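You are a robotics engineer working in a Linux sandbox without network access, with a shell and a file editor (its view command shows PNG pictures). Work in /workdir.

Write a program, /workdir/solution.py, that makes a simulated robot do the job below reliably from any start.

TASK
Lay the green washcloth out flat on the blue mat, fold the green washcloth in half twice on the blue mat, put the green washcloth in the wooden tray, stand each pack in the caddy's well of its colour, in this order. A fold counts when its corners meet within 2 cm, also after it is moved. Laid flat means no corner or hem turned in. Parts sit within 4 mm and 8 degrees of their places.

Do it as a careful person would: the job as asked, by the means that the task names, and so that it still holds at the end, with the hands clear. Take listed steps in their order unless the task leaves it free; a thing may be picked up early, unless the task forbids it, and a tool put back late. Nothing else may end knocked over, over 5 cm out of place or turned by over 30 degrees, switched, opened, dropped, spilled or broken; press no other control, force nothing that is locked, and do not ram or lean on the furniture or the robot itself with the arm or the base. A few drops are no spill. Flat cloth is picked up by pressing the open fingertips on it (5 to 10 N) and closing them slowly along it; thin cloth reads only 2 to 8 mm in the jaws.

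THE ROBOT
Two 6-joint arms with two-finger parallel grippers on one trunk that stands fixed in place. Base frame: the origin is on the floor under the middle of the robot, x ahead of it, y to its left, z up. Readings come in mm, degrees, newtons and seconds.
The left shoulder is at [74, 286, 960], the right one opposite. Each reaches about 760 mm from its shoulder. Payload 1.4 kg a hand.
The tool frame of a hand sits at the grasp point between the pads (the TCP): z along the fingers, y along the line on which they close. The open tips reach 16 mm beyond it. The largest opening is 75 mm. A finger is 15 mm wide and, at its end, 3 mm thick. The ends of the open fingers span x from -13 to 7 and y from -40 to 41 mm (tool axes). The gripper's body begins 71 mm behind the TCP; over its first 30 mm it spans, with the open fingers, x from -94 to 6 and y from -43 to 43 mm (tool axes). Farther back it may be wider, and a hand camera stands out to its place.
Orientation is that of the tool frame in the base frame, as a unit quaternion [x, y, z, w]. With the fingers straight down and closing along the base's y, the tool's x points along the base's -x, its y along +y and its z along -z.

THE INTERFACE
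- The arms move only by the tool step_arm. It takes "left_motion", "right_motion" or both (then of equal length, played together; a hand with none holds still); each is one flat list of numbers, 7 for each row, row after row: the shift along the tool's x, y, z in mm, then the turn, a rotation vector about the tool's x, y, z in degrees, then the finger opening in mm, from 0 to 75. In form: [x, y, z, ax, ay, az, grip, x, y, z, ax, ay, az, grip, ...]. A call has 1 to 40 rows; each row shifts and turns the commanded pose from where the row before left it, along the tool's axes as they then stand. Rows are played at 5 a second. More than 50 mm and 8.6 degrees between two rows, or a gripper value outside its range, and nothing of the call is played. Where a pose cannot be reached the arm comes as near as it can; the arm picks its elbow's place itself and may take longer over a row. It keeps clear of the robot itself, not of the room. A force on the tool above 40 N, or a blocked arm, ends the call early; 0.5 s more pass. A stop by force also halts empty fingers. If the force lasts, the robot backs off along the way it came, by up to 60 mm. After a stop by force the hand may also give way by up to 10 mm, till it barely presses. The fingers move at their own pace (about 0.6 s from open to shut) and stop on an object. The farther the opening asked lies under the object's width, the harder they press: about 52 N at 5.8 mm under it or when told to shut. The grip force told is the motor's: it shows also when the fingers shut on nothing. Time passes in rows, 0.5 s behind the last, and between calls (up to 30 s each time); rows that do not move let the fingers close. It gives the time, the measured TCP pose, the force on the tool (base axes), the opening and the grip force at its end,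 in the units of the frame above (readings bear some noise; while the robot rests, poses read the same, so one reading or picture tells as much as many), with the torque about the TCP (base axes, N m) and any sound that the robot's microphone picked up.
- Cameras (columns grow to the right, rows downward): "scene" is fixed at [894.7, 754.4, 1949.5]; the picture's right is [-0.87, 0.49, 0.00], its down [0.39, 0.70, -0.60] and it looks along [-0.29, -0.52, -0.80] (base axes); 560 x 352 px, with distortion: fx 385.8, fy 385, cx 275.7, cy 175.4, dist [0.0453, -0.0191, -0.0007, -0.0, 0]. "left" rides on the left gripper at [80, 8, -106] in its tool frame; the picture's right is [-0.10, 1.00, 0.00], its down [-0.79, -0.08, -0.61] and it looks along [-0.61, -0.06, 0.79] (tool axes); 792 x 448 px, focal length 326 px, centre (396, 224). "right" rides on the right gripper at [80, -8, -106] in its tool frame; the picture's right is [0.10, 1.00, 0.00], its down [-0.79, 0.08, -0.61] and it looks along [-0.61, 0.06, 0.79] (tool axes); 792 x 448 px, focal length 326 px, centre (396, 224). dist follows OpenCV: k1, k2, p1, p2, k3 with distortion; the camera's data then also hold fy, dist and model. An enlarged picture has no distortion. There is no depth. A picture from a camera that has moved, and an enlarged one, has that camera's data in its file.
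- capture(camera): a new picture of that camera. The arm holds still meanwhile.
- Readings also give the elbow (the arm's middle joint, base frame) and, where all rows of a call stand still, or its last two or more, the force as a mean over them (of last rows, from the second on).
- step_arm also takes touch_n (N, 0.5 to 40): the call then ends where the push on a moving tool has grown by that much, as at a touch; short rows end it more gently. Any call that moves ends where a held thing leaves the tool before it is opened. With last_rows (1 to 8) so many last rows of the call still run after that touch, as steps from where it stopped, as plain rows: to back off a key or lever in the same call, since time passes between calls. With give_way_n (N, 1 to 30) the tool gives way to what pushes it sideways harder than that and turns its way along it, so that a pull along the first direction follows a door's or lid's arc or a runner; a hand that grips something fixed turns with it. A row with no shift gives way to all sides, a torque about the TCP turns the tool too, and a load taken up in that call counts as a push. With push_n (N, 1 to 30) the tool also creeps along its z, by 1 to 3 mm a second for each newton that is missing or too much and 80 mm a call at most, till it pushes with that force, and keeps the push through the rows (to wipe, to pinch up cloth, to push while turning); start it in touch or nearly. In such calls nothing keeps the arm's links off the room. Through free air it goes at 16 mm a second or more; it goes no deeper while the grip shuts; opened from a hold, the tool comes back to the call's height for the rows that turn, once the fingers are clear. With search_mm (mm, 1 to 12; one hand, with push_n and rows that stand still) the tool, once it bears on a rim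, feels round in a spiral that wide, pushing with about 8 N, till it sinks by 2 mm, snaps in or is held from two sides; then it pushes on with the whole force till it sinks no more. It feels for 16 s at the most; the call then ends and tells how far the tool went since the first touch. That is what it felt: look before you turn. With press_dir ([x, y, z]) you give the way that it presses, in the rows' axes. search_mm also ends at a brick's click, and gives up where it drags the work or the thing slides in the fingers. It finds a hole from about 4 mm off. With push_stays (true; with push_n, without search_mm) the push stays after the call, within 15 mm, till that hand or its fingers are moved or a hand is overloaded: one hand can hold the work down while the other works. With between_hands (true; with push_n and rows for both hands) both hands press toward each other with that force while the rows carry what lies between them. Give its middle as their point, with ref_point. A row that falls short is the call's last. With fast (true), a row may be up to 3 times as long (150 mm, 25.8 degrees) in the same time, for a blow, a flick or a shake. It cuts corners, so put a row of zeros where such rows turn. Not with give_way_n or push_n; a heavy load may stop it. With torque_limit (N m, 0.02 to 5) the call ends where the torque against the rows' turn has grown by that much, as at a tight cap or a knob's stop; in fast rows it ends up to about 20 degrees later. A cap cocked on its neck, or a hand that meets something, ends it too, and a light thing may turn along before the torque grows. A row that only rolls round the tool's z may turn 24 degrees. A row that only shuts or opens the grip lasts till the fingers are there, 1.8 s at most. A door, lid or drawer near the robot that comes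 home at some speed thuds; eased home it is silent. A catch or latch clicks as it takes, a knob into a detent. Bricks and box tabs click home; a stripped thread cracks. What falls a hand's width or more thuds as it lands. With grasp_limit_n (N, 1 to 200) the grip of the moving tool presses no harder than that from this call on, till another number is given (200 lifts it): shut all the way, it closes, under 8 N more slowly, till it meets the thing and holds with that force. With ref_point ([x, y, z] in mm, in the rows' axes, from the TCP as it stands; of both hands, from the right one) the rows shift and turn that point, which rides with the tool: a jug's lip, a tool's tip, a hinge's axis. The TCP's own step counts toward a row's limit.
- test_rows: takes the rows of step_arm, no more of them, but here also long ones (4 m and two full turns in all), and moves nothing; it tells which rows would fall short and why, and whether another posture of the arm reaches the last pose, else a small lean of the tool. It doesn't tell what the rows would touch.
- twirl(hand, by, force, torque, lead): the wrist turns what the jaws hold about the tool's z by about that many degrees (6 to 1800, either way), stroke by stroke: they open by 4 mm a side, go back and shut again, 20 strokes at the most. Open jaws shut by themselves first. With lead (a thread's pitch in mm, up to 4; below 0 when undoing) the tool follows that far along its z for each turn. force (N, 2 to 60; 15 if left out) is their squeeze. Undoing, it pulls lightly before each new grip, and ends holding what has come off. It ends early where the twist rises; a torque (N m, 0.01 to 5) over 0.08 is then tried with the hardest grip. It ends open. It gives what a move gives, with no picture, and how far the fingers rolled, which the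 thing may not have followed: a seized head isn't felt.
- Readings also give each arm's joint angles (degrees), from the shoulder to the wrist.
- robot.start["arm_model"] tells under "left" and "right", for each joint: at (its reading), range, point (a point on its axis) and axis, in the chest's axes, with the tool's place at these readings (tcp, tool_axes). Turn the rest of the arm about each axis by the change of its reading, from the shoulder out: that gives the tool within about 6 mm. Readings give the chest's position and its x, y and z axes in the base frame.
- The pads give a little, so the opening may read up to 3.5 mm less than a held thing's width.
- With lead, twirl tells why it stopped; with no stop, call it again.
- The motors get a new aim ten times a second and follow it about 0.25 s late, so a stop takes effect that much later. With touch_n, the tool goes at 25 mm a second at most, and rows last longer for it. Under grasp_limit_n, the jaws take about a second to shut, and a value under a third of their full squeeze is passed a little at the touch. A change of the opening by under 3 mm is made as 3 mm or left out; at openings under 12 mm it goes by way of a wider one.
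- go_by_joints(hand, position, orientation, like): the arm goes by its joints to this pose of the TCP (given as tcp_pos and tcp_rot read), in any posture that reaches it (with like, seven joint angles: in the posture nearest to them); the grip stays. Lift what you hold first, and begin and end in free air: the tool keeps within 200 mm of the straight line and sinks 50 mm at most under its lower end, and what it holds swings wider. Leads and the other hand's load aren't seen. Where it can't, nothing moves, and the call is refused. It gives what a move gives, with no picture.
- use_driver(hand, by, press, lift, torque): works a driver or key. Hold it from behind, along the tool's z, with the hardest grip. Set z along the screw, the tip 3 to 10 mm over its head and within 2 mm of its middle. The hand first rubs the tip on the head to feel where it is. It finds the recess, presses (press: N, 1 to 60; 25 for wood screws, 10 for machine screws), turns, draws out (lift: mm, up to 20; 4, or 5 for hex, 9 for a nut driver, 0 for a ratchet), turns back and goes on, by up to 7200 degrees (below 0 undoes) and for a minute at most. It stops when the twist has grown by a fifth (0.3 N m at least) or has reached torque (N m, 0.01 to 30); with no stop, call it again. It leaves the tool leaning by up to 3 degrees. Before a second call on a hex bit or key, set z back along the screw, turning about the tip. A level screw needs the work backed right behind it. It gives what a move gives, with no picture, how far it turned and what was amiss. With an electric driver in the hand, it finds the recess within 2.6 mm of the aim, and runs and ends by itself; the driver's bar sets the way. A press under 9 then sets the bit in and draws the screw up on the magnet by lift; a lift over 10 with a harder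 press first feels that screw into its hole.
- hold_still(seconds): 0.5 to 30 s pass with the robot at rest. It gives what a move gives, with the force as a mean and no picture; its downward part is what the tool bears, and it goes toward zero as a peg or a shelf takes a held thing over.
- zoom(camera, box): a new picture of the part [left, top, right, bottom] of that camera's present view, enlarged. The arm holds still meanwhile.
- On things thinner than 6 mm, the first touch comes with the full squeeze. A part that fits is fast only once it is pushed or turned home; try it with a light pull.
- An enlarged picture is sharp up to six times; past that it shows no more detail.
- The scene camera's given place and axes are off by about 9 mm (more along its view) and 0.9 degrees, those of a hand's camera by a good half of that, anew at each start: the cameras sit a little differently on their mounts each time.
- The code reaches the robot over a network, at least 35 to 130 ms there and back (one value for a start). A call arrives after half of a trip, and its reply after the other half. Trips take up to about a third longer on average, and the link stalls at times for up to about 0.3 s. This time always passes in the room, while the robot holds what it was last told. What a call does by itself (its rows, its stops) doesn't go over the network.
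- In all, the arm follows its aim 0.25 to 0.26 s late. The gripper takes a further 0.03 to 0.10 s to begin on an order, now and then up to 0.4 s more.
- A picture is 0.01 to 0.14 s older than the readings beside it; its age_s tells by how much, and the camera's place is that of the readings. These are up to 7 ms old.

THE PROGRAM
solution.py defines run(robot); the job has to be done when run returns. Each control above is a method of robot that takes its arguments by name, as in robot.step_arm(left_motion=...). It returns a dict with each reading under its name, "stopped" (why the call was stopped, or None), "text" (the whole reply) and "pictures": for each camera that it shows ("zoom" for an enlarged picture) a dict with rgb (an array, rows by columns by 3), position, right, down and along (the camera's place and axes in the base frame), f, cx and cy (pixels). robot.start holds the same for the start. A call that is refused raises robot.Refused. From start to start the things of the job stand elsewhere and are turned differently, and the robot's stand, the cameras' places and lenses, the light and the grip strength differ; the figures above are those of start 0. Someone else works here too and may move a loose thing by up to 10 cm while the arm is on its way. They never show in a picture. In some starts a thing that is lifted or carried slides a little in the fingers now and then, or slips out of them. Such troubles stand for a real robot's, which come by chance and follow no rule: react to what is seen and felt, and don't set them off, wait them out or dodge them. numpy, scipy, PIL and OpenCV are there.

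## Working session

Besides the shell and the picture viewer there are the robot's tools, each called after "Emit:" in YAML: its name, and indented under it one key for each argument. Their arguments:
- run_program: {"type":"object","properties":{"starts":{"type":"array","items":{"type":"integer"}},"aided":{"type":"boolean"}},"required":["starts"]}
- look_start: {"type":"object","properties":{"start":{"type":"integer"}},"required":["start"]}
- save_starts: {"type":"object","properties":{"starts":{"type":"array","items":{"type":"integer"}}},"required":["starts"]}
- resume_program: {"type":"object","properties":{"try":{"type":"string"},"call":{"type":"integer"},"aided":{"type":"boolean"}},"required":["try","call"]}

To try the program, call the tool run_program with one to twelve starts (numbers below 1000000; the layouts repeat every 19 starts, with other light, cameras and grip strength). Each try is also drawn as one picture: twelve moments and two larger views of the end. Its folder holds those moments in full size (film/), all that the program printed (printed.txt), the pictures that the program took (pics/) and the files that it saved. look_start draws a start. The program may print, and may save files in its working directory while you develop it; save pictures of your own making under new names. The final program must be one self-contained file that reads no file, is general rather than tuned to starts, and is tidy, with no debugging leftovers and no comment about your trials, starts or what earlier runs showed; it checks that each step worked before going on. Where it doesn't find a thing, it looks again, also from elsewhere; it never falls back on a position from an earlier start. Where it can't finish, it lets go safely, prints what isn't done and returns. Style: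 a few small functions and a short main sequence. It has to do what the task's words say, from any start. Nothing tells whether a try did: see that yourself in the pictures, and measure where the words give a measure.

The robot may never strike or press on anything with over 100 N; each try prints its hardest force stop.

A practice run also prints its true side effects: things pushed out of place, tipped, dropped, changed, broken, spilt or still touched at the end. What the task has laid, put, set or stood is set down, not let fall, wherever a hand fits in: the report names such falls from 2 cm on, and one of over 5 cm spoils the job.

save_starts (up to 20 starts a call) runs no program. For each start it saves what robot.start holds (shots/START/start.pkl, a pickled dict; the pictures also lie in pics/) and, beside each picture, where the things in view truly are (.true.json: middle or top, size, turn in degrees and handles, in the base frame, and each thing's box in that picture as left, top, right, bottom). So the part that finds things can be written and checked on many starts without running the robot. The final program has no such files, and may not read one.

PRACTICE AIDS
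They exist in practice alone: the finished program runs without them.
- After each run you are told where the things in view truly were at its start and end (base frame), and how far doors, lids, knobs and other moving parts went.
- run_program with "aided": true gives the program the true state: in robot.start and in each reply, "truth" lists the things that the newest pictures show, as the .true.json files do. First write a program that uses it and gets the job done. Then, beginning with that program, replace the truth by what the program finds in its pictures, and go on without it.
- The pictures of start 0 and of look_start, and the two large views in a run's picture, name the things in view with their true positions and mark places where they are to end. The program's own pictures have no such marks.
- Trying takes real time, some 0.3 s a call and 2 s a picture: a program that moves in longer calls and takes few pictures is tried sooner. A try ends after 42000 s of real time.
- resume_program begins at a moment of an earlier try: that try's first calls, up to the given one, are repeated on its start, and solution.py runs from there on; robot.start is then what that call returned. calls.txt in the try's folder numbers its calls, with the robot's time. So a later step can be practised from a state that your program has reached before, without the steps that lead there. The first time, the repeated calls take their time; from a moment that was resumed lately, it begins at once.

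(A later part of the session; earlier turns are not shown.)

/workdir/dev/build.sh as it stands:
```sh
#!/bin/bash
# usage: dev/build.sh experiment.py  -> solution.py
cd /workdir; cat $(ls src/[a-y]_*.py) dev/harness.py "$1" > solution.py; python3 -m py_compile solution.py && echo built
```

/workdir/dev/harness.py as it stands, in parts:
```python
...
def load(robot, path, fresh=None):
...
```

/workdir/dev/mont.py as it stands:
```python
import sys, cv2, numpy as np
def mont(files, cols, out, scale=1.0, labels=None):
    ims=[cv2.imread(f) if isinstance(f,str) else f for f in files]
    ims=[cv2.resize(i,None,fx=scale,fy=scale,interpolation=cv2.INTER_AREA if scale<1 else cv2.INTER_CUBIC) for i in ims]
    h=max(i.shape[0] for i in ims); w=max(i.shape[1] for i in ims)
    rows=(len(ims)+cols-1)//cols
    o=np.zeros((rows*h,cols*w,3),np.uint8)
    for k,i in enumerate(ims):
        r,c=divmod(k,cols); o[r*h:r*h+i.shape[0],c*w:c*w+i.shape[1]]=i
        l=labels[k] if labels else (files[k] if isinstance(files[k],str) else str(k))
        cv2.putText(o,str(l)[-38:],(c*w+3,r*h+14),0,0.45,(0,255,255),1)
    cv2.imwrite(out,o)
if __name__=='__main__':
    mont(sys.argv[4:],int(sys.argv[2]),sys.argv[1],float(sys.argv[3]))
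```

```bash
cd /workdir && cat src/e_clothsight.py src/i_main.py dev/harness.py dev/e25.py dev/e26.py
```

```text
# ---------------------------------------------------------------- seeing the cloth and the tray

CLOTH, TRAY, TRAY_TOP, TRAY_FLOOR = 254.0, 205.0, TABLE + 40, TABLE + 5
ONE_LAYER, TWO_LAYERS, FOUR_LAYERS = (TABLE + 4,), (TABLE + 7,), (TABLE + 6, TABLE + 16)    # heights of the outline


def is_cloth(view):
    red, green, blue = cv2.split(cv2.GaussianBlur(view.rgb, (0, 0), 0.8).astype(float))
    return green - np.maximum(red, blue) > 0.15 * green + 2


def is_tray(view):
    red, _, blue = cv2.split(cv2.GaussianBlur(view.rgb, (0, 0), 1.0) + 1.0)
    warmth = np.log(red / blue)
    warmth -= np.median(np.r_[0, warmth[is_wood(view)]])
    return morph(morph((warmth > 0.21) & (warmth < 0.7) & view.coloured(26, 16, 20), cv2.MORPH_CLOSE, 5), cv2.MORPH_OPEN, 5)


class Shape:
    """An outline on the table, counter-clockwise, with the smallest rectangle round it."""

    def __init__(self, outline, levels, unseen):
        self.levels, self.unseen = levels, unseen
        self.area = cv2.contourArea(outline.astype(np.float32), oriented=True)
        outline, self.area = outline[::1 if self.area > 0 else -1], abs(self.area)
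        run = np.r_[0, np.cumsum(norm(np.diff(outline, axis=0)))]
        self.outline = np.array([np.interp(np.arange(0, run[-1], 2.0), run, part) for part in outline.T]).T
        centre, size, yaw = cv2.minAreaRect(self.outline.astype(np.float32))
        self.centre, self.yaw = np.array(centre), wrap(yaw, 90)
        self.size = np.array(size if abs(wrap(yaw, 180)) < 45 else size[::-1])
        self.box = rectangle(self.centre, self.size, self.yaw)      # near right, far right, far left, near left

    def angles(self, reach):
        """The inner angle at each point, between the chords to the points so many mm before and after it."""
        before, after = (np.roll(self.outline, k * reach // 2, 0) - self.outline for k in (1, -1))
        return (heading(before.T) - heading(after.T)) % 360

    def corners(self):
        """The outline's corners in their order, as (index, the way inward, how unlike a cloth's own corner it is)."""
        fine, wide = self.angles(10), self.angles(28)
        both, found = fine + wide, []
        for k in np.nonzero((both == minimum_filter1d(both, 21, mode='wrap')) & (wide < 132))[0]:
            flanks = self.outline[[k - 17, (k + 17) % len(both)]] - self.outline[k]
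            found.append((k, unit(unit(flanks).sum(0)), max(0, fine[k] - 100) + abs(wide[k] - 85)))
        return found

    def tip(self, outward):
        return self.outline[(self.outline @ toward(outward)).argmax()]

    def tips(self):
        """The outline's points that lie farthest toward the box's corners."""
        return np.array([self.tip(self.yaw + angle) for angle in (-135, -45, 45, 135)])

    def fills(self, low, high, slack):
        """Whether it is a rectangle with sides in these ranges, whose corners lack no more than the slack."""
        lacking = max(norm(self.outline - corner).min() for corner in self.box)
        return bool(np.all((self.size > low) & (self.size < high)) and lacking < slack and not len(self.unseen))


def shapes(rig, views, is_thing, levels):
    """The things of one colour to the left of the packs, the largest first; each part is taken from the best picture."""
    step, layers = 2.0, []
    grids = np.array([level_grid(rig.mat[:2] - [330, 200], rig.mat[:2] + [420, 660], step, z) for z in levels])
    for view in views:
        thing = is_thing(view)
        shown = seen_on(view, ~hidden_by_hand(view, 18) | thing & ~hidden_by_hand(view, 0), grids).all(0)
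        layers.append((shown, shown * sample(thing, view.pixels(grids)).min(0)))
    known, cover = np.zeros(grids.shape[1:3], bool), np.zeros(grids.shape[1:3])
    for shown, thing in sorted(layers, key=lambda layer: -layer[1].sum()):
        known, cover = known | shown, np.where(known, cover, thing)
    cover, found = cv2.GaussianBlur(cover, (0, 0), 0.6), []
    for cells in outlines(cover > 0.5, 4000 / step ** 2):
        cut = sample(morph(~known, cv2.MORPH_DILATE, 5), cells) > 0.5
        outline = grids[0, 0, 0, :2] + step * sharpen_outline(cells, cover, 2.0)[0][:, ::-1]
        found.append(Shape(outline, levels, outline[cut]))
    return found


def blank_view(arm, pose, width=0.0):
    view = View({'rgb': np.zeros((*PICTURE[::-1], 3), np.uint8), **arm.lens}, arm.camera_pose(pose))
    view.arm, view.width = arm, width
    return view


def best_view(rig, arm, points):
    """The pose from which a camera sees most of the points past shut or open fingers, from as steeply as may be."""
    view, opened = (blank_view(arm, parked(arm), width) for width in (0, 75))
    free, (place, axes) = ~hidden_by_hand(view, 18) | ~hidden_by_hand(opened, 18), arm.camera_mount(arm.errors)
    middle, options = (points.min(0) + points.max(0)) / 2, []
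    for off, tilt, ahead, aside in itertools.product(range(-90, 91, 30), range(-30, 41, 10), (22, 28, 34), (-18, 0, 18)):
        R = facing(arm.bearing(middle) + off, tilt)
        ray, view.axes = R @ turn('y', -ahead) @ turn('x', aside)[:, 2], R @ axes
        for height in (280, 320, 360, 400, 440) if ray[2] < -0.5 else ():
            view.place = middle + ray * height / ray[2]
            pixels = view.pixels(points)
            columns, rows = pixels[view.inside(pixels, 6)].astype(int).T
            cost = np.degrees(np.arccos(-ray[2])) + 0.02 * height + 0.04 * abs(off) + 0.1 * abs(aside)
            options.append((cost - 160 * free[rows, columns].sum() / len(points), (view.place - R @ place, R)))
    for _, pose in sorted(options, key=lambda option: option[0]):
        if pose[0][0] > 225 and arm.side * pose[0][1] > -90 and arm.reaches(pose, 5) and clearance(pose, 75, [rig.wall]) > 40:
            return pose
    raise GiveUp('a part of the table cannot be looked at')


def ring(centre, radius, z):
    return np.array([at(centre + radius * toward(angle), z) for angle in range(0, 360, 10)])


def see(rig, find, places, radius):
    """Look at places in turn until find gives a shape, and then from as many sides as it takes to see all of it."""
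    arm, views, places = rig.left, [], list(places)
    wanted = ring(places.pop(0), radius, TABLE)
    for _ in range(len(places) + 4):
        arm.grip = 0.0
        rig.swing({arm: best_view(rig, arm, wanted), rig.right: parked(rig.right)})
        for width in (0, 75):
            if width:
                rig.set_grip([arm], width, rows=4)
            views.append(rig.look(arm))
            shape = find(views)
            if shape is not None and not len(shape.unseen):
                return shape
        if shape is not None:
            wanted = np.concatenate([ring(point, 45, TABLE)[::6] for point in shape.unseen[::1 + len(shape.unseen) // 12]]
                                    + [ring(shape.centre, shape.size.mean() / 2, TABLE)])
        elif places:
            wanted = ring(places.pop(0), radius, TABLE)
    return shape


def table_places(rig):
    return [rig.mat[:2] + offset for offset in ([0, 0], [-60, 340], [200, 300], [80, 520])]


def see_cloth(rig, levels=ONE_LAYER):
    def find(views):
        return next(iter(shapes(rig, views, is_cloth, levels)), None)

    rough = find([View(rig.robot.capture(camera='scene')['pictures']['scene'])])
    places = table_places(rig) if rough is None else [rough.centre] + table_places(rig)
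    cloth = see(rig, find, places, 190 if rough is None else min(190, norm(rough.size) / 2 + 20))
    if cloth is None:
        raise GiveUp('the washcloth was not found')
    return cloth


def tray_in(rig, views):
    """The brown shape that is most like the tray's square, or like a part of it where it is not all seen."""
    found = [shape for shape in shapes(rig, views, is_tray, (TABLE + 3, TRAY_TOP - 2))
             if shape.fills(TRAY - 20, TRAY + 15, 25) or len(shape.unseen) and shape.size.max() < 1.45 * TRAY]
    return min(found, key=lambda shape: np.abs(shape.size - TRAY).sum() + len(shape.unseen), default=None)


def see_tray(rig, views=()):
    rough = tray_in(rig, views) or rig.tray
    places = ([rough.centre] if rough else []) + table_places(rig)[::-1]
    tray = see(rig, lambda views: tray_in(rig, views), places, 165)
    if tray is None or len(tray.unseen):
        raise GiveUp('the wooden tray was not found')
    rig.tray = tray


def cloth_edges(view, z):
    """Where a picture's green edges lie if they are at the height z, and which of its pixels are free of the hand."""
    free = ~hidden_by_hand(view, 12)
    edges = np.concatenate([np.zeros((0, 2))] + outlines(is_cloth(view), 300))
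    return view.on_level(edges[view.inside(edges, 2) & (sample(free, edges) > 0.5)], z)[:, :2], free


def free_corner(view, outward, near, radius):
    """The tip of the square corner that sticks out farthest in a heading, near a point; None if there is none."""
    edges, _ = cloth_edges(view, ONE_LAYER[0])
    edges = edges[norm(edges - near[:2]) < radius]
    if len(edges) < 50:
        return None
    tip = edges[(edges @ toward(outward)).argmax()]
    flanks = edges[np.abs(norm(edges - tip) - 15) < 3] - tip
    sides = wrap(heading(flanks.T) - outward + 180)
    if not (sides > 0).any() or not (sides < 0).any() or not 72 < sides.max() - sides.min() < 108:
        return None
    return tip


def realign(cloth, view, point, radius):
    """How the outline near a point must shift and turn to lie on the edges that a picture shows; None if it won't."""
    edges, free = cloth_edges(view, cloth.levels[0])
    near = cloth.outline[norm(cloth.outline - point) < radius]
    near = near[seen_on(view, free, np.c_[near, np.full(len(near), cloth.levels[0])])] - point
    if len(edges) < 20 or len(near) < 12:
        return None
    tree = cKDTree(edges)

    def score(fits):
        moved = np.array([near @ turn('z', fit[2])[:2, :2].T + fit[:2] for fit in fits])
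        gaps = tree.query(point + moved, distance_upper_bound=40)[0]
        return np.mean(1 / (1 + (gaps / 3) ** 2), 1) - 0.002 * norm(fits[:, :2]) - 0.004 * np.abs(fits[:, 2])

    fit, agreement = climb(score, [0, 0, 0], [7, 7, 2], 6)
    return fit if agreement > 0.42 else None


# ---------------------------------------------------------------- the job

def stand_down(rig):
    """Set down on the mat whatever a hand still holds, and take both hands out of the way."""
    for arm in rig.arms:
        if holds(arm) and rig.mat is not None:
            above = at(on_mat(rig, np.array([400, 100 * arm.side]), 100), PACKS_TOP + 90), arm.aim[1]
            rig.move({arm: [lifted(arm, arm.aim, above[0][2])]}, 18)
            rig.swing({arm: above}, 25)
            rig.move({arm: [(at(above[0], TABLE + 25), above[1])]}, 10, touch_n=8)
            let_go(rig, [arm], min(75.0, arm.width + 25))
        rig.move({arm: [lifted(arm, arm.aim, PACKS_TOP + 50)]}, 18)
        rig.swing({arm: parked(arm)})


def run(robot):
    rig = Rig(robot)
    undone = ['fold the washcloth and put it in the tray', 'stand the packs in their wells']
    try:
        views = calibrate(rig)
        find_wall(rig, views)
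        see_tray(rig, views)
        put_cloth_away(rig)
        undone.pop(0)
        stand_packs(rig)
        print('All done.')
    except (GiveUp, robot.Refused) as trouble:
        print(f'Not done: {"; ".join(undone)} ({trouble}).')
    stand_down(rig)
# ---------------------------------------------------------------- dev harness
import pickle, time, traceback
np.set_printoptions(suppress=True, linewidth=220, precision=1)
_LOG = open('log.txt', 'w')
def log(*a):
    print(*a, file=_LOG, flush=True)
class Spy:
    def __init__(s, robot, n=0):
        s.r, s.n, s.start, s.Refused, s.truth, s.t0, s.clock, s.pics = robot, n, robot.start, robot.Refused, {}, time.time(), 0, []
        s.note(robot.start)
    def note(s, rep):
        for t in rep.get('truth') or []: s.truth[t['name']] = t
        s.clock = rep.get('clock', s.clock)
    def __getattr__(s, name):
        f = getattr(s.r, name)
        def g(**k):
            s.n += 1; t = time.time(); rep = f(**k); s.note(rep)
            o = {a: b for a, b in k.items() if 'motion' not in a}
            hs = [a[:-7] for a in k if 'motion' in a]
            extra = [l for l in rep['text'].split('\n') if not l.startswith(('left_', 'right_', 'chest', 'clock', 'left joints allow', 'right joints allow', 'taken')) and 'times; it has' not in l]
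            log(f'  #{s.n} t={s.clock} rt={time.time()-t:.1f} {name}', len(k[hs[0]+'_motion'])//7 if hs else '', o or '',
                *([f"{h[0]}:{rep[h+'_tcp_pos']} F{rep[h+'_force']} w{rep[h+'_gripper_width']}" for h in hs] if name == 'step_arm' else []), *extra)
            return rep
        return g
def _plain(o):
    return {k: v.__dict__ if isinstance(v, (Block, Shape)) else v for k, v in o.__dict__.items() if k not in ('robot', 'left', 'right', 'arms', 'reply', 'play', 'look')}
def save(rig, tag, **more):
    pickle.dump(dict(rig=_plain(rig), arms=[a.__dict__ for a in rig.arms], n=rig.robot.n, truth=rig.robot.truth, more=more), open(f'ck_{tag}.pkl', 'wb'))
    log('CHECKPOINT', tag, rig.robot.n)
def load(robot, path, fresh=None):
    d = pickle.load(open(path, 'rb')); rig = Rig.__new__(Rig); rig.__dict__.update(d['rig'])
    rig.robot = Spy(robot, d['n']); rig.robot.truth = d['truth']
    rig.left, rig.right = rig.arms = Arm('left'), Arm('right')
    for a, s in zip(rig.arms, d['arms']): a.__dict__.update(s); a.errors = np.r_[a.errors, 0, 0][:17]; a.lag, a.droop = JOINT_LAG, np.zeros(6); a.lens = getattr(a, 'lens', None) or dict(f=326, cx=396, cy=224)
    if getattr(rig, 'wall', None) is None: rig.wall = Block([0, rig.mat[1] - 1540], 3000, (4000, 2000))
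    elif isinstance(rig.wall, dict): w = rig.wall; rig.wall = Block([0, 0], 0); rig.wall.__dict__.update(w)
    if isinstance(getattr(rig, 'tray', None), dict): w = rig.tray; rig.tray = Shape.__new__(Shape); rig.tray.__dict__.update(w)
    if fresh:
        rig.robot.n = fresh
        for a in rig.arms: a.read(robot.start); a.forget_command(); a.stopped = True; a.grip = 0.0 if a.width < 15 else min(75.0, a.width)
    return rig, d['more']
def dump_view(v):
    return dict(rgb=v.rgb, focal=v.focal, centre=v.centre, place=v.place, axes=v.axes, arm=getattr(getattr(v, 'arm', None), 'name', None),
                joints=getattr(v, 'joints', None), way=getattr(v, 'way', None), width=getattr(v, 'width', None))
def scene_zoom(rig, point, radius, name=None):
    s = pickle.load(open(rig.start_file, 'rb'))['pictures']['scene'] if hasattr(rig, 'start_file') else rig.scene
    v = View(s); c = v.pixels(np.array(point, float)); r = radius * s['f'] / norm(np.array(point) - v.place)
    box = [int(max(0, c[0]-1.6*r)), int(max(0, c[1]-r)), int(min(560, c[0]+1.6*r)), int(min(352, c[1]+r))]
    p = rig.robot.zoom(camera='scene', box=box)['pictures']['zoom']
    if name: cv2.imwrite(f'z_{name}.png', p['rgb'][..., ::-1])
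    return p
def start(robot):
    rig = Rig(Spy(robot)); rig.scene = robot.start['pictures']['scene']
    return rig
def tilt_for(a, p, zs, yaw, least=0):
    for t in range(least, 90, 2):
        if all(a.reaches(tip_pose(p, z, facing(yaw, t))) for z in zs): return facing(yaw, t)
def cloth_truth(rig, tag=''):
    rig.robot.capture(camera='scene'); t = rig.robot.truth['green washcloth']
    log('CLOTH', tag, t['own_corners'], t['lies_open'], t['top_z']); return np.array(t['own_corners'])
def _brief(x):
    if isinstance(x, (Arm, Pack)): return x.name
    if isinstance(x, Shape): return 'S(%s %s yaw %.1f a %.2f u %d)' % (_brief(x.centre), _brief(x.size), x.yaw, x.area / CLOTH ** 2, len(x.unseen))
    if isinstance(x, np.ndarray): return str(x.round(2 if x.size and np.abs(x).max() <= 1.5 else 1).tolist()) if x.size <= 8 else ('R(%.0f,%.0f)' % (yaw_of(x), tilt_of(x)) if x.shape == (3, 3) else f'<{x.shape}>')
    if isinstance(x, (tuple, list)): return '(' + ' '.join(map(_brief, x[:8])) + ')'
    if isinstance(x, dict): return '{' + ' '.join(_brief(k) + ':' + _brief(v) for k, v in x.items()) + '}'
    if isinstance(x, (float, np.floating)): return '%.2f' % x
    return str(x) if isinstance(x, (int, str, bool, np.bool_, np.integer, type(None))) else '.'
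def trace(*names):
    def wrapped(name, f):
        def g(*a, **k):
            r = f(*a, **k); log(name, _brief([x for x in a if _brief(x).strip('(). ')]), '->', _brief(r)); return r
        return g
    for name in names: globals()[name] = wrapped(name, globals()[name])
def top_view(view, shape, centre=None, half=200, marks=(), scale=1.0, z=744):
    c = shape.centre if centre is None else centre
    g = level_grid(c - half, c + half, 1 / scale, z)[::-1, ::-1]; px = view.pixels(g).astype(np.float32)
    im = cv2.remap(view.rgb[..., ::-1].copy(), px[..., 0], px[..., 1], cv2.INTER_LINEAR)
    P = lambda p: tuple(int(round(v)) for v in ((c + half - p[:2]) * scale)[::-1])
    if shape is not None:
        for p in shape.outline[::2]: cv2.circle(im, P(p), 0, (0, 0, 255), -1)
        for k, inw, b in shape.corners():
            p = shape.outline[k]; cv2.line(im, P(p), P(p + 22 * inw), (255, 255, 255), 1); cv2.putText(im, '%d' % b, P(p - 12 * inw), 0, .45, (0, 255, 255), 1)
    for m in marks: cv2.circle(im, P(np.array(m)), 3, (255, 0, 255), 1)
    return im

def gaps(rig, tag):
    """true corners, near to far"""
    if not rig.robot.truth: return
    rig.robot.capture(camera='scene'); t = rig.robot.truth['green washcloth']; C = np.array(t['own_corners'], float); C[:, :2] += rig.off
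    log('TRUE', tag, C.round().astype(int).tolist(), 'mid', np.round(np.array(t['centre']) + at(rig.off, 0)), 'open', t['lies_open'], 'top', t['top_z'], 'spread %.0f' % max(norm(a[:2] - b[:2]) for a in C for b in C)); return C
def watch_cloth():
    """draw each outline that see_cloth gives"""
    global see_cloth
    inner, count = see_cloth, [0]
    def seen(rig, *a, **k):
        views, lk = [], rig.look
        def look(*b): views.append(lk(*b)); return views[-1]
        rig.look = look
        try: sh = inner(rig, *a, **k)
        finally: del rig.look
        t = rig.robot.truth.get('green washcloth'); C = np.array(t['own_corners'])[:, :2] + rig.off if t else ()
        pickle.dump((sh.__dict__, C), open('sh_%02d.pkl' % (count[0] + 1), 'wb'))
        count[0] += 1; cv2.imwrite('t_%02d.png' % count[0], top_view(views[0], sh, marks=C, z=sh.levels[-1], half=190 if sh.size.max() > 170 else 95, scale=1 if sh.size.max() > 170 else 2))
        log('SEE', count[0], _brief(sh), 'views', len(views), 'lack %.1f fill %.3f' % (max(norm(sh.outline - c).min() for c in sh.box), sh.area / sh.size.prod()), *([np.round(C).astype(int).tolist(), [c[2] for c in t['own_corners']], t['lies_open'], 'spread %.0f' % max(norm(a - b) for a in C for b in C)] if t else []))
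        return sh
    see_cloth = seen
def layers(rig, tag, yaw=None):
    """true corners from the bottom up, about their middle, in the axes of yaw"""
    C = gaps(rig, tag)
    if C is None: return
    P = (C[:, :2] - C[:, :2].mean(0)) @ turn('z', yaw or 0)[:2, :2]
    log('   ', tag, ' '.join('%s(%.0f,%.0f|%d)' % (n, *p, z) for n, p, z in zip('DCBA', P, C[:, 2]))); return C
def job():
    import json, fcntl
    with open('/workdir/dev/queue.json', 'r+') as f:
        fcntl.flock(f, fcntl.LOCK_EX); q = json.load(f); f.seek(0); f.truncate(); json.dump(q[1:], f)
    log('JOB', q[0]); return q[0]
def limit(rig, seconds):
    inner, t0 = rig.play, time.time()
    def play(*a, **k):
        if time.time() - t0 > seconds: raise RuntimeError('time limit')
        return inner(*a, **k)
    rig.play = play
def resume(robot, *paths):
    """the checkpoint whose joints match the start"""
    import glob, re
    def miss(path):
        d = pickle.load(open(path, 'rb'))
        return sum(norm(a['joints'] - np.delete(np.array(robot.start[a['name'] + '_joint angles'], float), 2)) for a in d['arms'])
    path = min((f for p in paths for f in glob.glob('/workdir/runs/' + p)), key=miss); log('RESUME', path, miss(path))
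    rig, more = load(robot, path)
    rig.scene = pickle.load(open('/workdir/shots/%s/start.pkl' % re.search(r'start(\d+)', path)[1], 'rb'))['pictures']['scene']
    return rig, more
watch_cloth(); trace('take_hem','free_corner','drag','slide','pinch','realign','free_hem','fold_once','fold_again','into_tray','set_down')
def staged(name):
    f=globals()[name]; n=[0]
    def g(rig,*a,**k):
        n[0]+=1; save(rig,'%s%d'%(name,n[0]),args=[x.__dict__ for x in a]); r=f(rig,*a,**k); layers(rig,name,getattr(a[0],'yaw',0) if a else 0); return r
    globals()[name]=g
for n in ('lay_flat','fold_once','fold_again','into_tray'): staged(n)
def run(robot):
    rig=start(robot); limit(rig,1200)
    try:
        views=calibrate(rig); find_wall(rig,views); T=rig.robot.truth
        rig.off=rig.mat[:2]-np.array(T['blue mat']['top'][:2]); see_tray(rig,views); log('MAT',rig.mat,'TRAY',_brief(rig.tray),T['wooden tray']['centre'][:2]+rig.off,T['wooden tray']['yaw'])
        put_cloth_away(rig); stand_down(rig); print('done')
    except Exception as e:
        log(traceback.format_exc()); print('EXC',e)
watch_cloth(); trace('take_hem','pinch')
def run(robot):
    global carry_hem
    j=job(); rig,_=load(robot,j['ck'],fresh=j['n']); limit(rig,700)
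    rig.scene=pickle.load(open('/workdir/shots/%d/start.pkl'%j['start'],'rb'))['pictures']['scene']
    inner=carry_hem; k=[0]
    def stepwise(rig,span,way,stops,step=25.0,rest=1):
        for s in stops:
            ok=inner(rig,span,way,[s],step,rest if s is stops[-1] else 1); k[0]+=1
            if k[0]>3: scene_zoom(rig,at(flat_place(rig)-[60,0],830),170,'%02d'%k[0])
            gaps(rig,'stop %s %d'%(s[0].round(),s[2]))
        return ok
    carry_hem=stepwise
    c=see_cloth(rig); plan=min(hem_plans(rig,c),key=lambda p:p[0]); take_hem(rig,*plan[1:]); spread_out(rig,plan[-1]); see_cloth(rig)
```

```bash
cd /workdir && ls runs/040_start3/*.pkl runs/040_start3/t_*.png | xargs -n1 basename | tr '\n' ' '; grep -n "CHECKPOINT\|^SEE" runs/040_start3/log.txt | cut -c1-200; echo '[{"ck":"/workdir/runs/040_start3/ck_lay_flat1.pkl","n":245,"start":3}]' > dev/queue.json; dev/build.sh dev/e26.py; grep -n "#24[3-7] " runs/040_start3/log.txt | cut -c1-150
```

```text
ck_lay_flat1.pkl t_01.png t_02.png t_03.png t_04.png t_05.png t_06.png t_07.png t_08.png t_09.png t_10.png t_11.png t_12.png t_13.png t_14.png t_15.png t_16.png 39:CHECKPOINT lay_flat1 37
45:SEE 1 S([471.8, 401.8] [202.4, 221.0] yaw 7.2 a 0.50 u 0) views 2 lack 56.4 fill 0.728 [[547, 415], [537, 340], [468, 292], [361, 499]] [765.0, 743.0, 743.0, 744.0] 0.46 spread 237
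66:SEE 2 S([535.0, 139.4] [263.3, 261.7] yaw -40.7 a 0.85 u 0) views 3 lack 71.7 fill 0.797 [[522, 320], [649, 112], [544, -45], [358, 123]] [744.0, 746.0, 755.0, 745.0] 0.83 spread 366
85:SEE 3 S([536.8, -0.6] [264.8, 261.7] yaw 0.1 a 0.59 u 0) views 2 lack 145.4 fill 0.548 [[485, -78], [608, -96], [399, -122], [417, 133]] [762.0, 746.0, 755.0, 748.0] 0.55 spread 298
104:SEE 4 S([449.5, 306.8] [132.4, 330.5] yaw 16.7 a 0.39 u 0) views 2 lack 89.9 fill 0.569 [[514, 316], [552, 188], [431, 240], [448, 480]] [745.0, 744.0, 744.0, 757.0] 0.36 spread 310
123:SEE 5 S([497.7, 113.2] [128.5, 333.1] yaw 4.7 a 0.39 u 0) views 2 lack 82.4 fill 0.592 [[563, 106], [569, -30], [466, 77], [531, 279]] [746.0, 746.0, 744.0, 760.0] 0.37 spread 311
142:SEE 6 S([461.8, 289.2] [149.0, 334.2] yaw 26.4 a 0.40 u 0) views 2 lack 91.3 fill 0.514 [[529, 314], [591, 190], [430, 215], [430, 461]] [745.0, 746.0, 744.0, 760.0] 0.37 spread 315
163:SEE 7 S([542.9, 111.9] [153.0, 324.5] yaw 6.2 a 0.49 u 0) views 3 lack 87.7 fill 0.638 [[598, 193], [555, -52], [616, 64], [451, 256]] [744.0, 746.0, 745.0, 743.0] 0.49 spread 325
181:SEE 8 S([516.5, 6.0] [138.8, 306.3] yaw -27.0 a 0.40 u 0) views 2 lack 89.6 fill 0.606 [[554, -27], [448, -134], [554, -69], [530, 172]] [761.0, 746.0, 748.0, 744.0] 0.41 spread 317
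200:SEE 9 S([484.5, 316.5] [145.9, 316.0] yaw 3.7 a 0.43 u 0) views 2 lack 105.0 fill 0.600 [[537, 295], [495, 161], [555, 273], [407, 472]] [756.0, 746.0, 747.0, 743.0] 0.41 spread 323
217:SEE 10 S([559.5, 33.8] [146.0, 215.4] yaw 0.0 a 0.29 u 0) views 1 lack 84.0 fill 0.605 [[623, -58], [569, 84], [628, 30], [526, 142]] [763.0, 744.0, 744.0, 750.0] 0.28 spread 222
240:SEE 11 S([525.1, 319.1] [173.1, 345.0] yaw 14.4 a 0.59 u 0) views 4 lack 99.4 fill 0.635 [[521, 322], [553, 148], [587, 292], [409, 469]] [743.0, 744.0, 745.0, 749.0] 0.54 spread 352
262:SEE 12 S([546.5, 115.7] [183.3, 338.8] yaw 27.8 a 0.60 u 0) views 3 lack 98.4 fill 0.626 [[583, 200], [600, -49], [610, 98], [392, 228]] [744.0, 744.0, 744.0, 750.0] 0.59 spread 346
286:SEE 13 S([498.6, 51.4] [232.1, 281.1] yaw 2.1 a 0.89 u 0) views 3 lack 18.7 fill 0.881 [[606, 180], [616, -70], [419, -77], [402, 181]] [744.0, 744.0, 744.0, 744.0] 0.89 spread 330
317:SEE 14 S([493.6, 50.5] [230.9, 278.0] yaw 4.0 a 0.89 u 0) views 3 lack 19.8 fill 0.890 [[599, 183], [615, -66], [416, -82], [395, 175]] [747.0, 744.0, 744.0, 744.0] 0.88 spread 326
340:SEE 15 S([489.9, 44.6] [234.1, 279.8] yaw 3.8 a 0.90 u 0) views 3 lack 23.5 fill 0.883 [[593, 178], [606, -70], [400, -89], [396, 170]] [748.0, 744.0, 744.0, 744.0] 0.88 spread 329
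360:SEE 16 S([495.5, 22.4] [276.6, 221.4] yaw 8.9 a 0.49 u 0) views 3 lack 158.1 fill 0.513 [[615, 151], [599, -78], [366, -53], [616, -43]] [748.0, 744.0, 744.0, 775.0] 0.5 spread 322
built
283:  #243 t=528.6 rt=0.5 capture  {'camera': 'left'}
284:  #244 t=534.0 rt=3.3 step_arm 23  l:[450.0, 143.6, 921.8] F[0.2, -0.1, 0.6] w0.0 r:[285.1, -370.5, 995.5] F[-0.7, 0.7, 0.0] w39.4
285:  #245 t=534.0 rt=0.5 capture  {'camera': 'left'}
287:  #246 t=538.4 rt=2.7 step_arm 18  l:[571.3, 170.5, 835.4] F[0.9, 0.3, -0.5] w48.0 r:[585.6, -65.3, 832.6] F[2.3, 1.1, 0.1] w48.4
288:  #247 t=538.4 rt=0.5 capture  {'camera': 'left'}
```

```bash
cd /workdir && python3 dev/mont.py /tmp/m.png 5 0.8 runs/040_start3/t_{01,02,03,04,11,12,13,14,15}.png runs/040_start11/t_0{1,2}.png runs/040_start0/t_0{1,2}.png runs/040_start9/t_0{1,2}.png
```

```text
(no output)
```

View /tmp/m.png

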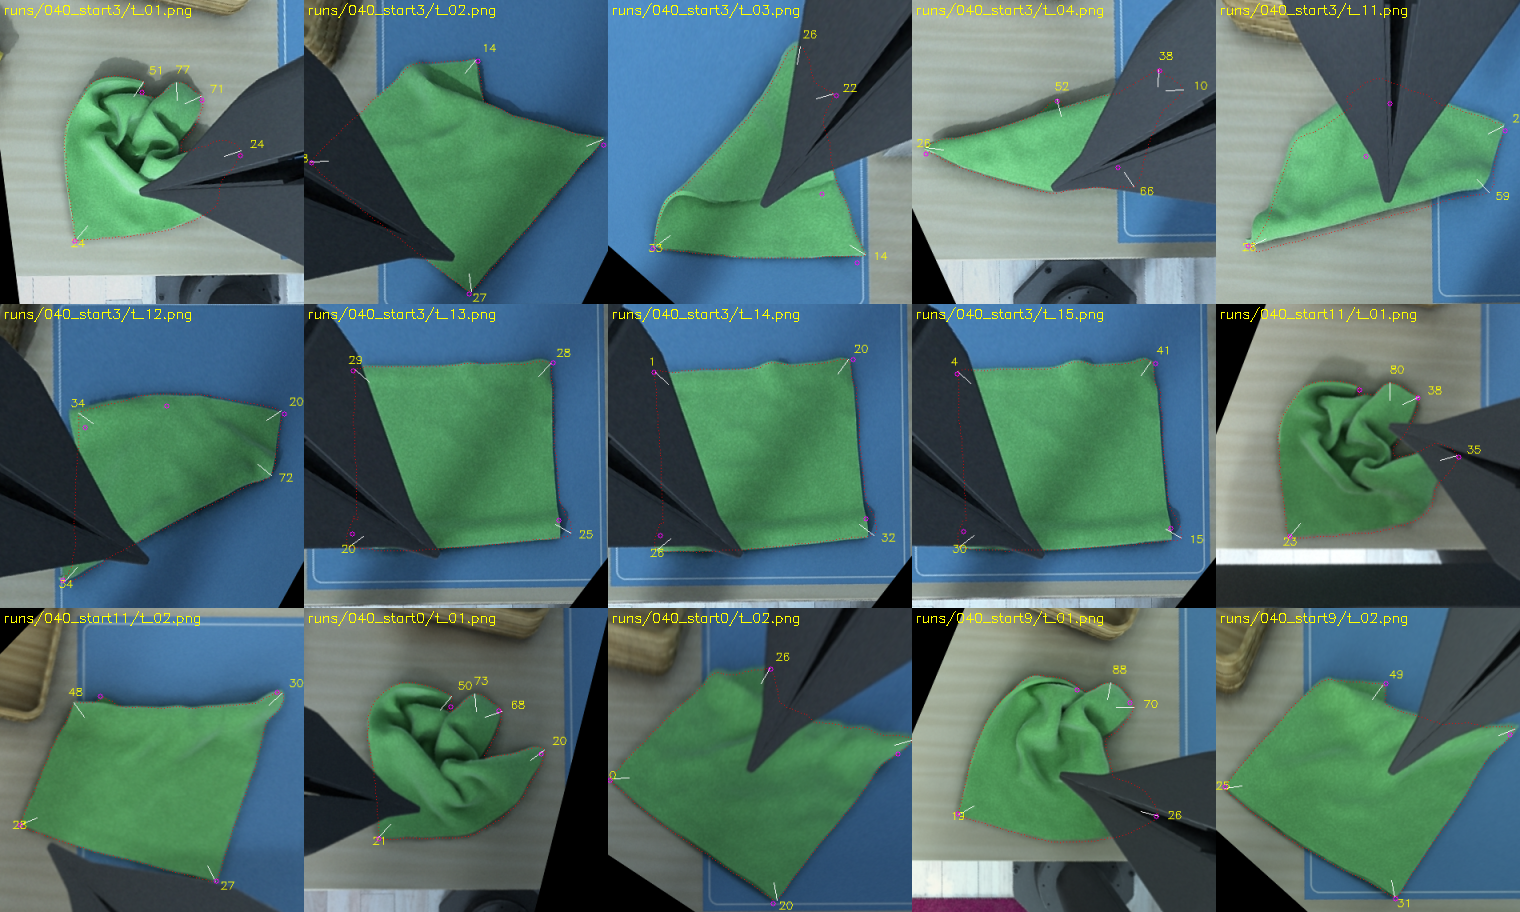

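```bash
cd /workdir && for r in runs/03[789]_start* runs/040_start*; do grep -q "^SEE 1 " $r/log.txt && { echo $r $(grep -m1 "^MAT" $r/log.txt | cut -c1-30); grep "^SEE [12] \|^drag " $r/log.txt | head -3 | sed -e 's/.*fill [0-9.]* //' -e 's/\] \[.*//' | cut -c1-140; }; done
```

```text
runs/037_start0 MAT [582.2 -99.7 0.1] TRAY S
[[585, 235], [580, 175], [526, 122], [420, 325]
drag (left ([517.3, 136.5] R(-49,3)) ([556.3, -129.9, 783.5] R(-66,48))) -> True
[[533, 204], [673, -1], [568, -157], [381, -2]
runs/037_start1 MAT [438.9 -45.8 0.1] TRAY S
[[407, 283], [387, 217], [248, 156], [237, 406]
drag (right ([255.5, 178.1] R(71,12)) ([465.1, -86.9, 784.0] R(-244,0))) -> True
[[363, 228], [522, 51], [481, -116], [258, -5]
runs/037_start6 MAT [522.7 -0.8 -0.2] TRAY S
[[509, 385], [515, 306], [506, 274], [328, 420]
drag (left ([487.0, 285.4] R(-25,0)) ([499.8, -54.8, 785.3] R(-70,21))) -> True
[[436, 272], [635, 111], [487, -88], [449, 159]
runs/038_start0 MAT [582.7 -98.9 0.4] TRAY S
[[586, 236], [581, 176], [527, 123], [421, 326]
drag (left ([517.7, 139.5] R(-51,3)) ([564.4, -129.6, 783.5] R(-65,48))) -> True
[[537, 206], [681, 3], [575, -156], [388, -2]
runs/038_start3 MAT [543.5 47. 0. ] TRAY S
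[[548, 413], [538, 338], [469, 290], [362, 497]
drag (left ([464.6, 313.2] R(-74,0)) ([529.2, -21.6, 785.3] R(-79,24))) -> True
[[523, 314], [650, 104], [542, -52], [358, 118]
runs/038_start6 MAT [525. -1.6 -0.2] TRAY S
[[511, 384], [517, 305], [508, 273], [330, 419]
drag (left ([487.9, 283.9] R(-28,0)) ([510.1, -53.9, 785.3] R(-73,24))) -> True
[[449, 272], [641, 102], [488, -89], [351, 124]
runs/038_start9 MAT [ 568.3 -146.5 0.5] TRA
[[556, 174], [540, 108], [398, 75], [401, 323]
drag (right ([400.0, 91.8] R(74,12)) ([555.0, -188.0, 784.0] R(-241,0))) -> True
[[500, 144], [635, -55], [562, -212], [358, -68]
runs/039_start9
[[385, 2], [639, 3], [629, -255], [377, -242]
[[356, 8], [581, 46], [627, -209], [372, -241]
runs/040_start0 MAT [581.2 -98.7 0.3] TRAY S
[[584, 236], [579, 176], [525, 123], [419, 326]
drag (left ([517.3, 136.2] R(-53,3)) ([563.0, -129.4, 783.5] R(-65,48))) -> True
[[538, 206], [677, 5], [571, -154], [384, 2]
runs/040_start11 MAT [ 374.1 -100.5 0. ] TRA
[[348, 245], [338, 172], [264, 121], [165, 332]
drag (left ([259.8, 143.7] R(-74,0)) ([460.8, -135.6, 785.2] R(-54,27))) -> True
[[321, 162], [482, 62], [487, -159], [251, -83]
runs/040_start3 MAT [541.5 49.1 0.7] TRAY S
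[[547, 415], [537, 340], [468, 292], [361, 499]
drag (left ([466.9, 311.7] R(-72,0)) ([527.4, -18.8, 785.3] R(-80,24))) -> True
[[522, 320], [649, 112], [544, -45], [358, 123]
runs/040_start9 MAT [ 565.6 -149.2 0.1] TRA
[[554, 171], [538, 105], [396, 72], [399, 320]
drag (right ([401.4, 90.9] R(74,12)) ([552.5, -190.3, 784.0] R(-242,0))) -> True
[[498, 141], [627, -60], [563, -215], [358, -72]
```

Emit:
resume_program:
  try: "runs/040_start3"
  call: 245
  aided: true

```text
start 3: the program ran to its end; ended at 594 s after 57 calls; force stops 0; side effects: none; picture: runs/041_start3/film.png
truly, at the start (base frame, mm): green washcloth middle [453.0, 415.0, 755.0], its own corners [[533.0, 416.0, 765.0], [523.0, 341.0, 743.0], [454.0, 293.0, 743.0], [347.0, 500.0, 744.0]], 46% lying open; blue mat top [528.0, 50.0, 741.0], turned -90.0 degrees; towel basket top [742.0, 369.0, 745.0], turned -102.0 degrees; baby shampoo bottle middle [441.0, -255.0, 795.0], turned -49.0 degrees; hair rinse bottle middle [472.0, -399.0, 790.0], turned 119.0 degrees; curl spray can middle [412.0, -330.0, 792.0], turned 169.0 degrees; hair butter jar middle [332.0, -356.0, 767.0], turned -20.0 degrees; scalp oil bottle middle [394.0, -392.0, 775.0], turned -177.0 degrees; hair foam bottle middle [351.0, -229.0, 782.0], turned 165.0 degrees; white hair wash caddy middle [588.0, -260.0, 755.0], turned -90.0 degrees
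truly, at the end (base frame, mm): green washcloth middle [442.0, 47.0, 745.0], its own corners [[558.0, 178.0, 744.0], [564.0, -80.0, 744.0], [359.0, -80.0, 744.0], [355.0, 176.0, 744.0]], 86% lying open; blue mat top [528.0, 50.0, 741.0], turned -90.0 degrees; towel basket top [742.0, 369.0, 745.0], turned -102.0 degrees; baby shampoo bottle middle [441.0, -255.0, 795.0], turned -49.0 degrees; hair rinse bottle middle [472.0, -399.0, 790.0], turned 119.0 degrees; curl spray can middle [412.0, -330.0, 792.0], turned 169.0 degrees; hair butter jar middle [332.0, -356.0, 767.0], turned -20.0 degrees; scalp oil bottle middle [394.0, -392.0, 775.0], turned -177.0 degrees; hair foam bottle middle [351.0, -229.0, 782.0], turned 165.0 degrees; white hair wash caddy middle [588.0, -260.0, 755.0], turned -90.0 degrees
```

```bash
cd /workdir && grep "^TRUE\|^SEE" runs/041_start3/log.txt | cut -c1-170; python3 dev/mont.py /tmp/m.png 4 0.7 runs/041_start3/z_{05,06,07,08,09,10,11,12}.png
```

```text
SEE 1 S([497.8, 57.4] [232.3, 268.6] yaw 2.1 a 0.89 u 0) views 3 lack 13.5 fill 0.925 [[606, 180], [616, -70], [419, -77], [402, 181]] [744.0, 744.0, 744.0, 744.0] 0.89 s
TRUE stop [406.  53.] 70 [[590, 179, 744], [593, -79, 744], [408, -54, 809], [409, 166, 814]] mid [476.  51. 766.] open 0.76 top 827.0 spread 306
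TRUE stop [430.  51.] 123 [[574, 178, 744], [576, -80, 744], [435, -52, 858], [433, 163, 866]] mid [478.  50. 796.] open 0.62 top 876.0 spread 282
TRUE stop [455.  49.] 177 [[532, 186, 745], [542, -71, 744], [459, -53, 904], [457, 162, 919]] mid [481.  52. 836.] open 0.4 top 927.0 spread 257
TRUE stop [479.  47.] 231 [[533, 185, 779], [519, -67, 768], [486, -51, 939], [483, 161, 954]] mid [501.  53. 871.] open 0.26 top 963.0 spread 252
TRUE stop [504.  45.] 285 [[562, 183, 828], [519, -65, 815], [508, -59, 978], [508, 159, 996]] mid [524.  51. 916.] open 0.24 top 1009.0 spread 252
TRUE stop [634.  47.] 285 [[680, 189, 798], [633, -59, 780], [638, -58, 932], [639, 161, 961]] mid [649.  55. 882.] open 0.2 top 979.0 spread 252
TRUE stop [659.  47.] 262 [[715, 191, 780], [692, -59, 754], [665, -56, 907], [663, 161, 937]] mid [679.  56. 859.] open 0.23 top 957.0 spread 252
TRUE stop [609.  46.] 220 [[664, 192, 755], [682, -64, 744], [612, -59, 893], [616, 162, 920]] mid [632.  55. 841.] open 0.3 top 937.0 spread 257
TRUE stop [494.  45.] 120 [[639, 181, 744], [649, -77, 744], [490, -65, 837], [492, 162, 855]] mid [543.  49. 788.] open 0.65 top 866.0 spread 288
TRUE stop [409.  44.] 46 [[605, 174, 744], [608, -84, 744], [401, -71, 781], [409, 160, 783]] mid [489.  44. 754.] open 0.8 top 807.0 spread 319
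TRUE stop [369.  44.] 20 [[570, 177, 744], [578, -81, 744], [367, -74, 756], [366, 164, 761]] mid [457.  45. 747.] open 0.8 top 777.0 spread 324
TRUE stop [369.  44.] 10 [[568, 177, 744], [576, -81, 744], [367, -74, 749], [364, 163, 758]] mid [456.  45. 746.] open 0.8 top 766.0 spread 323
SEE 2 S([467.9, 46.7] [228.3, 260.5] yaw 2.2 a 0.86 u 0) views 2 lack 9.3 fill 0.935 [[572, 177], [578, -81], [373, -81], [369, 175]] [744.0, 744.0, 744.0, 744.0] 0.86 sp
```

View /tmp/m.png

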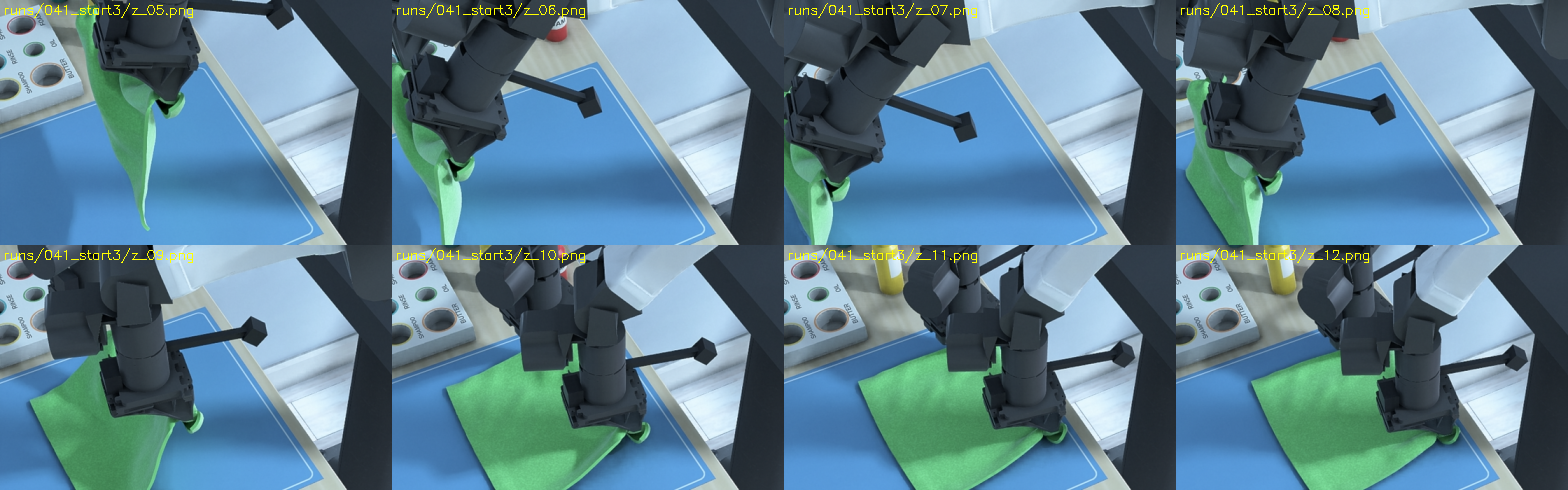

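```bash
cd /workdir
cat dev/lib.py | head -60; python3 - <<'E'
import json,glob
for s in range(19):
    T={}
    for f in glob.glob(f'/workdir/shots/{s}/pics/*.true.json'):
        d=json.load(open(f)); d=d if isinstance(d,list) else d.get('things',d)
        for t in d: T[t['name']]=t
    c=T.get('green washcloth'); m=T.get('blue mat'); tr=T.get('wooden tray') or T.get('towel basket')
    print(s, m and m['top'][:2], c and [[int(x) for x in p[:2]] for p in c['own_corners']], c and c['centre'][:2], tr and (tr.get('top') or tr.get('centre'))[:2])
E
```

```text
import json,glob,pickle,os,sys
exec(''.join(open(f).read() for f in sorted(glob.glob('/workdir/src/[a-y]_*.py'))))
sys.path.insert(0,'/workdir/dev')
from mont import mont
np.set_printoptions(suppress=True,linewidth=220,precision=1)
def pic(path):
    d=json.load(open(path[:-4]+'.json')); d['rgb']=cv2.imread(path)[...,::-1].copy(); return d
def undump(d,arms=None):
    v=View(dict(rgb=d['rgb'],f=d['focal'][0],cx=d['centre'][0]+.5,cy=d['centre'][1]+.5),(d['place'],d['axes']))
    v.joints,v.way,v.width=d['joints'],d['way'],d['width']; v.arm=arms[d['arm']] if arms else Arm(d['arm'] or 'left'); return v
def arms_of(ck):
    d=pickle.load(open(ck,'rb')); A={}
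    for s in d['arms']: a=Arm(s['name']); a.errors=np.r_[s['errors'],0,0][:17]; a.lens=s.get('lens'); A[a.name]=a
    return A,d
def run_view(path,arm,width=0):
    """a View with the calibrated pose, from a picture saved by a run"""
    d=pic(path); v=View(d); R=v.axes@arm.mount[1].T; U,_,W=np.linalg.svd(R); R=U@W
    q=arm.inverse((v.place-R@arm.mount[0],R)); v.place,v.axes=arm.camera_pose(arm.true_pose(q,0,arm.errors)); v.arm,v.joints,v.way,v.width=arm,q,np.zeros(6),width
    return v
exec(open('/workdir/dev/draw.py').read())

def rig_of(run):
    A,d=arms_of(sorted(glob.glob(run+'/ck_lay_flat1.pkl'))[0]); rig=Rig.__new__(Rig); rig.__dict__.update(d['rig']); rig.left,rig.right=rig.arms=A['left'],A['right']
    t=rig.tray; rig.tray=Shape.__new__(Shape); rig.tray.__dict__.update(t); w=rig.wall; rig.wall=Block([0,0],0); rig.wall.__dict__.update(w); return rig
0 [578.0, -100.0] [[581, 235], [576, 175], [522, 122], [416, 325]] [509.0, 242.0] [782.0, 207.0]
1 [428.0, -50.0] [[396, 279], [376, 213], [237, 152], [226, 402]] [315.0, 285.0] [619.0, 265.0]
2 [528.0, 0.0] [[505, 358], [487, 278], [434, 238], [320, 450]] [422.0, 358.0] [683.0, 336.0]
3 [528.0, 50.0] [[533, 416], [523, 341], [454, 293], [347, 500]] [453.0, 415.0] [742.0, 369.0]
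4 [428.0, 0.0] [[390, 372], [376, 309], [231, 248], [214, 500]] [311.0, 382.0] [646.0, 323.0]
5 [428.0, 0.0] [[431, 358], [414, 282], [351, 233], [243, 442]] [347.0, 355.0] [630.0, 315.0]
6 [528.0, 0.0] [[514, 386], [520, 307], [511, 275], [333, 421]] [443.0, 364.0] [672.0, 320.0]
7 [528.0, 0.0] [[539, 348], [537, 283], [476, 233], [353, 431]] [468.0, 354.0] [681.0, 336.0]
8 [528.0, 0.0] [[512, 321], [491, 260], [349, 223], [360, 471]] [438.0, 342.0] [759.0, 311.0]
9 [578.0, -150.0] [[566, 170], [550, 104], [408, 71], [411, 319]] [489.0, 192.0] [755.0, 177.0]
10 [478.0, -100.0] [[459, 289], [459, 212], [385, 157], [272, 369]] [384.0, 284.0] [657.0, 241.0]
11 [378.0, -100.0] [[352, 245], [342, 172], [268, 121], [169, 332]] [273.0, 245.0] [571.0, 219.0]
12 [478.0, -50.0] [[472, 336], [465, 249], [446, 216], [267, 372]] [384.0, 308.0] [685.0, 274.0]
13 [428.0, 0.0] [[406, 354], [395, 279], [315, 233], [230, 444]] [326.0, 354.0] [557.0, 354.0]
14 [528.0, 0.0] [[539, 356], [523, 292], [381, 232], [373, 481]] [460.0, 364.0] [735.0, 336.0]
15 [428.0, -50.0] [[420, 310], [415, 238], [352, 184], [230, 383]] [342.0, 305.0] [599.0, 305.0]
16 [478.0, 0.0] [[462, 366], [461, 292], [399, 230], [268, 425]] [380.0, 353.0] [656.0, 335.0]
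17 [528.0, -100.0] [[523, 257], [484, 188], [343, 147], [364, 400]] [439.0, 270.0] [761.0, 214.0]
18 [428.0, -100.0] [[433, 261], [428, 175], [377, 130], [231, 311]] [349.0, 243.0] [598.0, 247.0]
```

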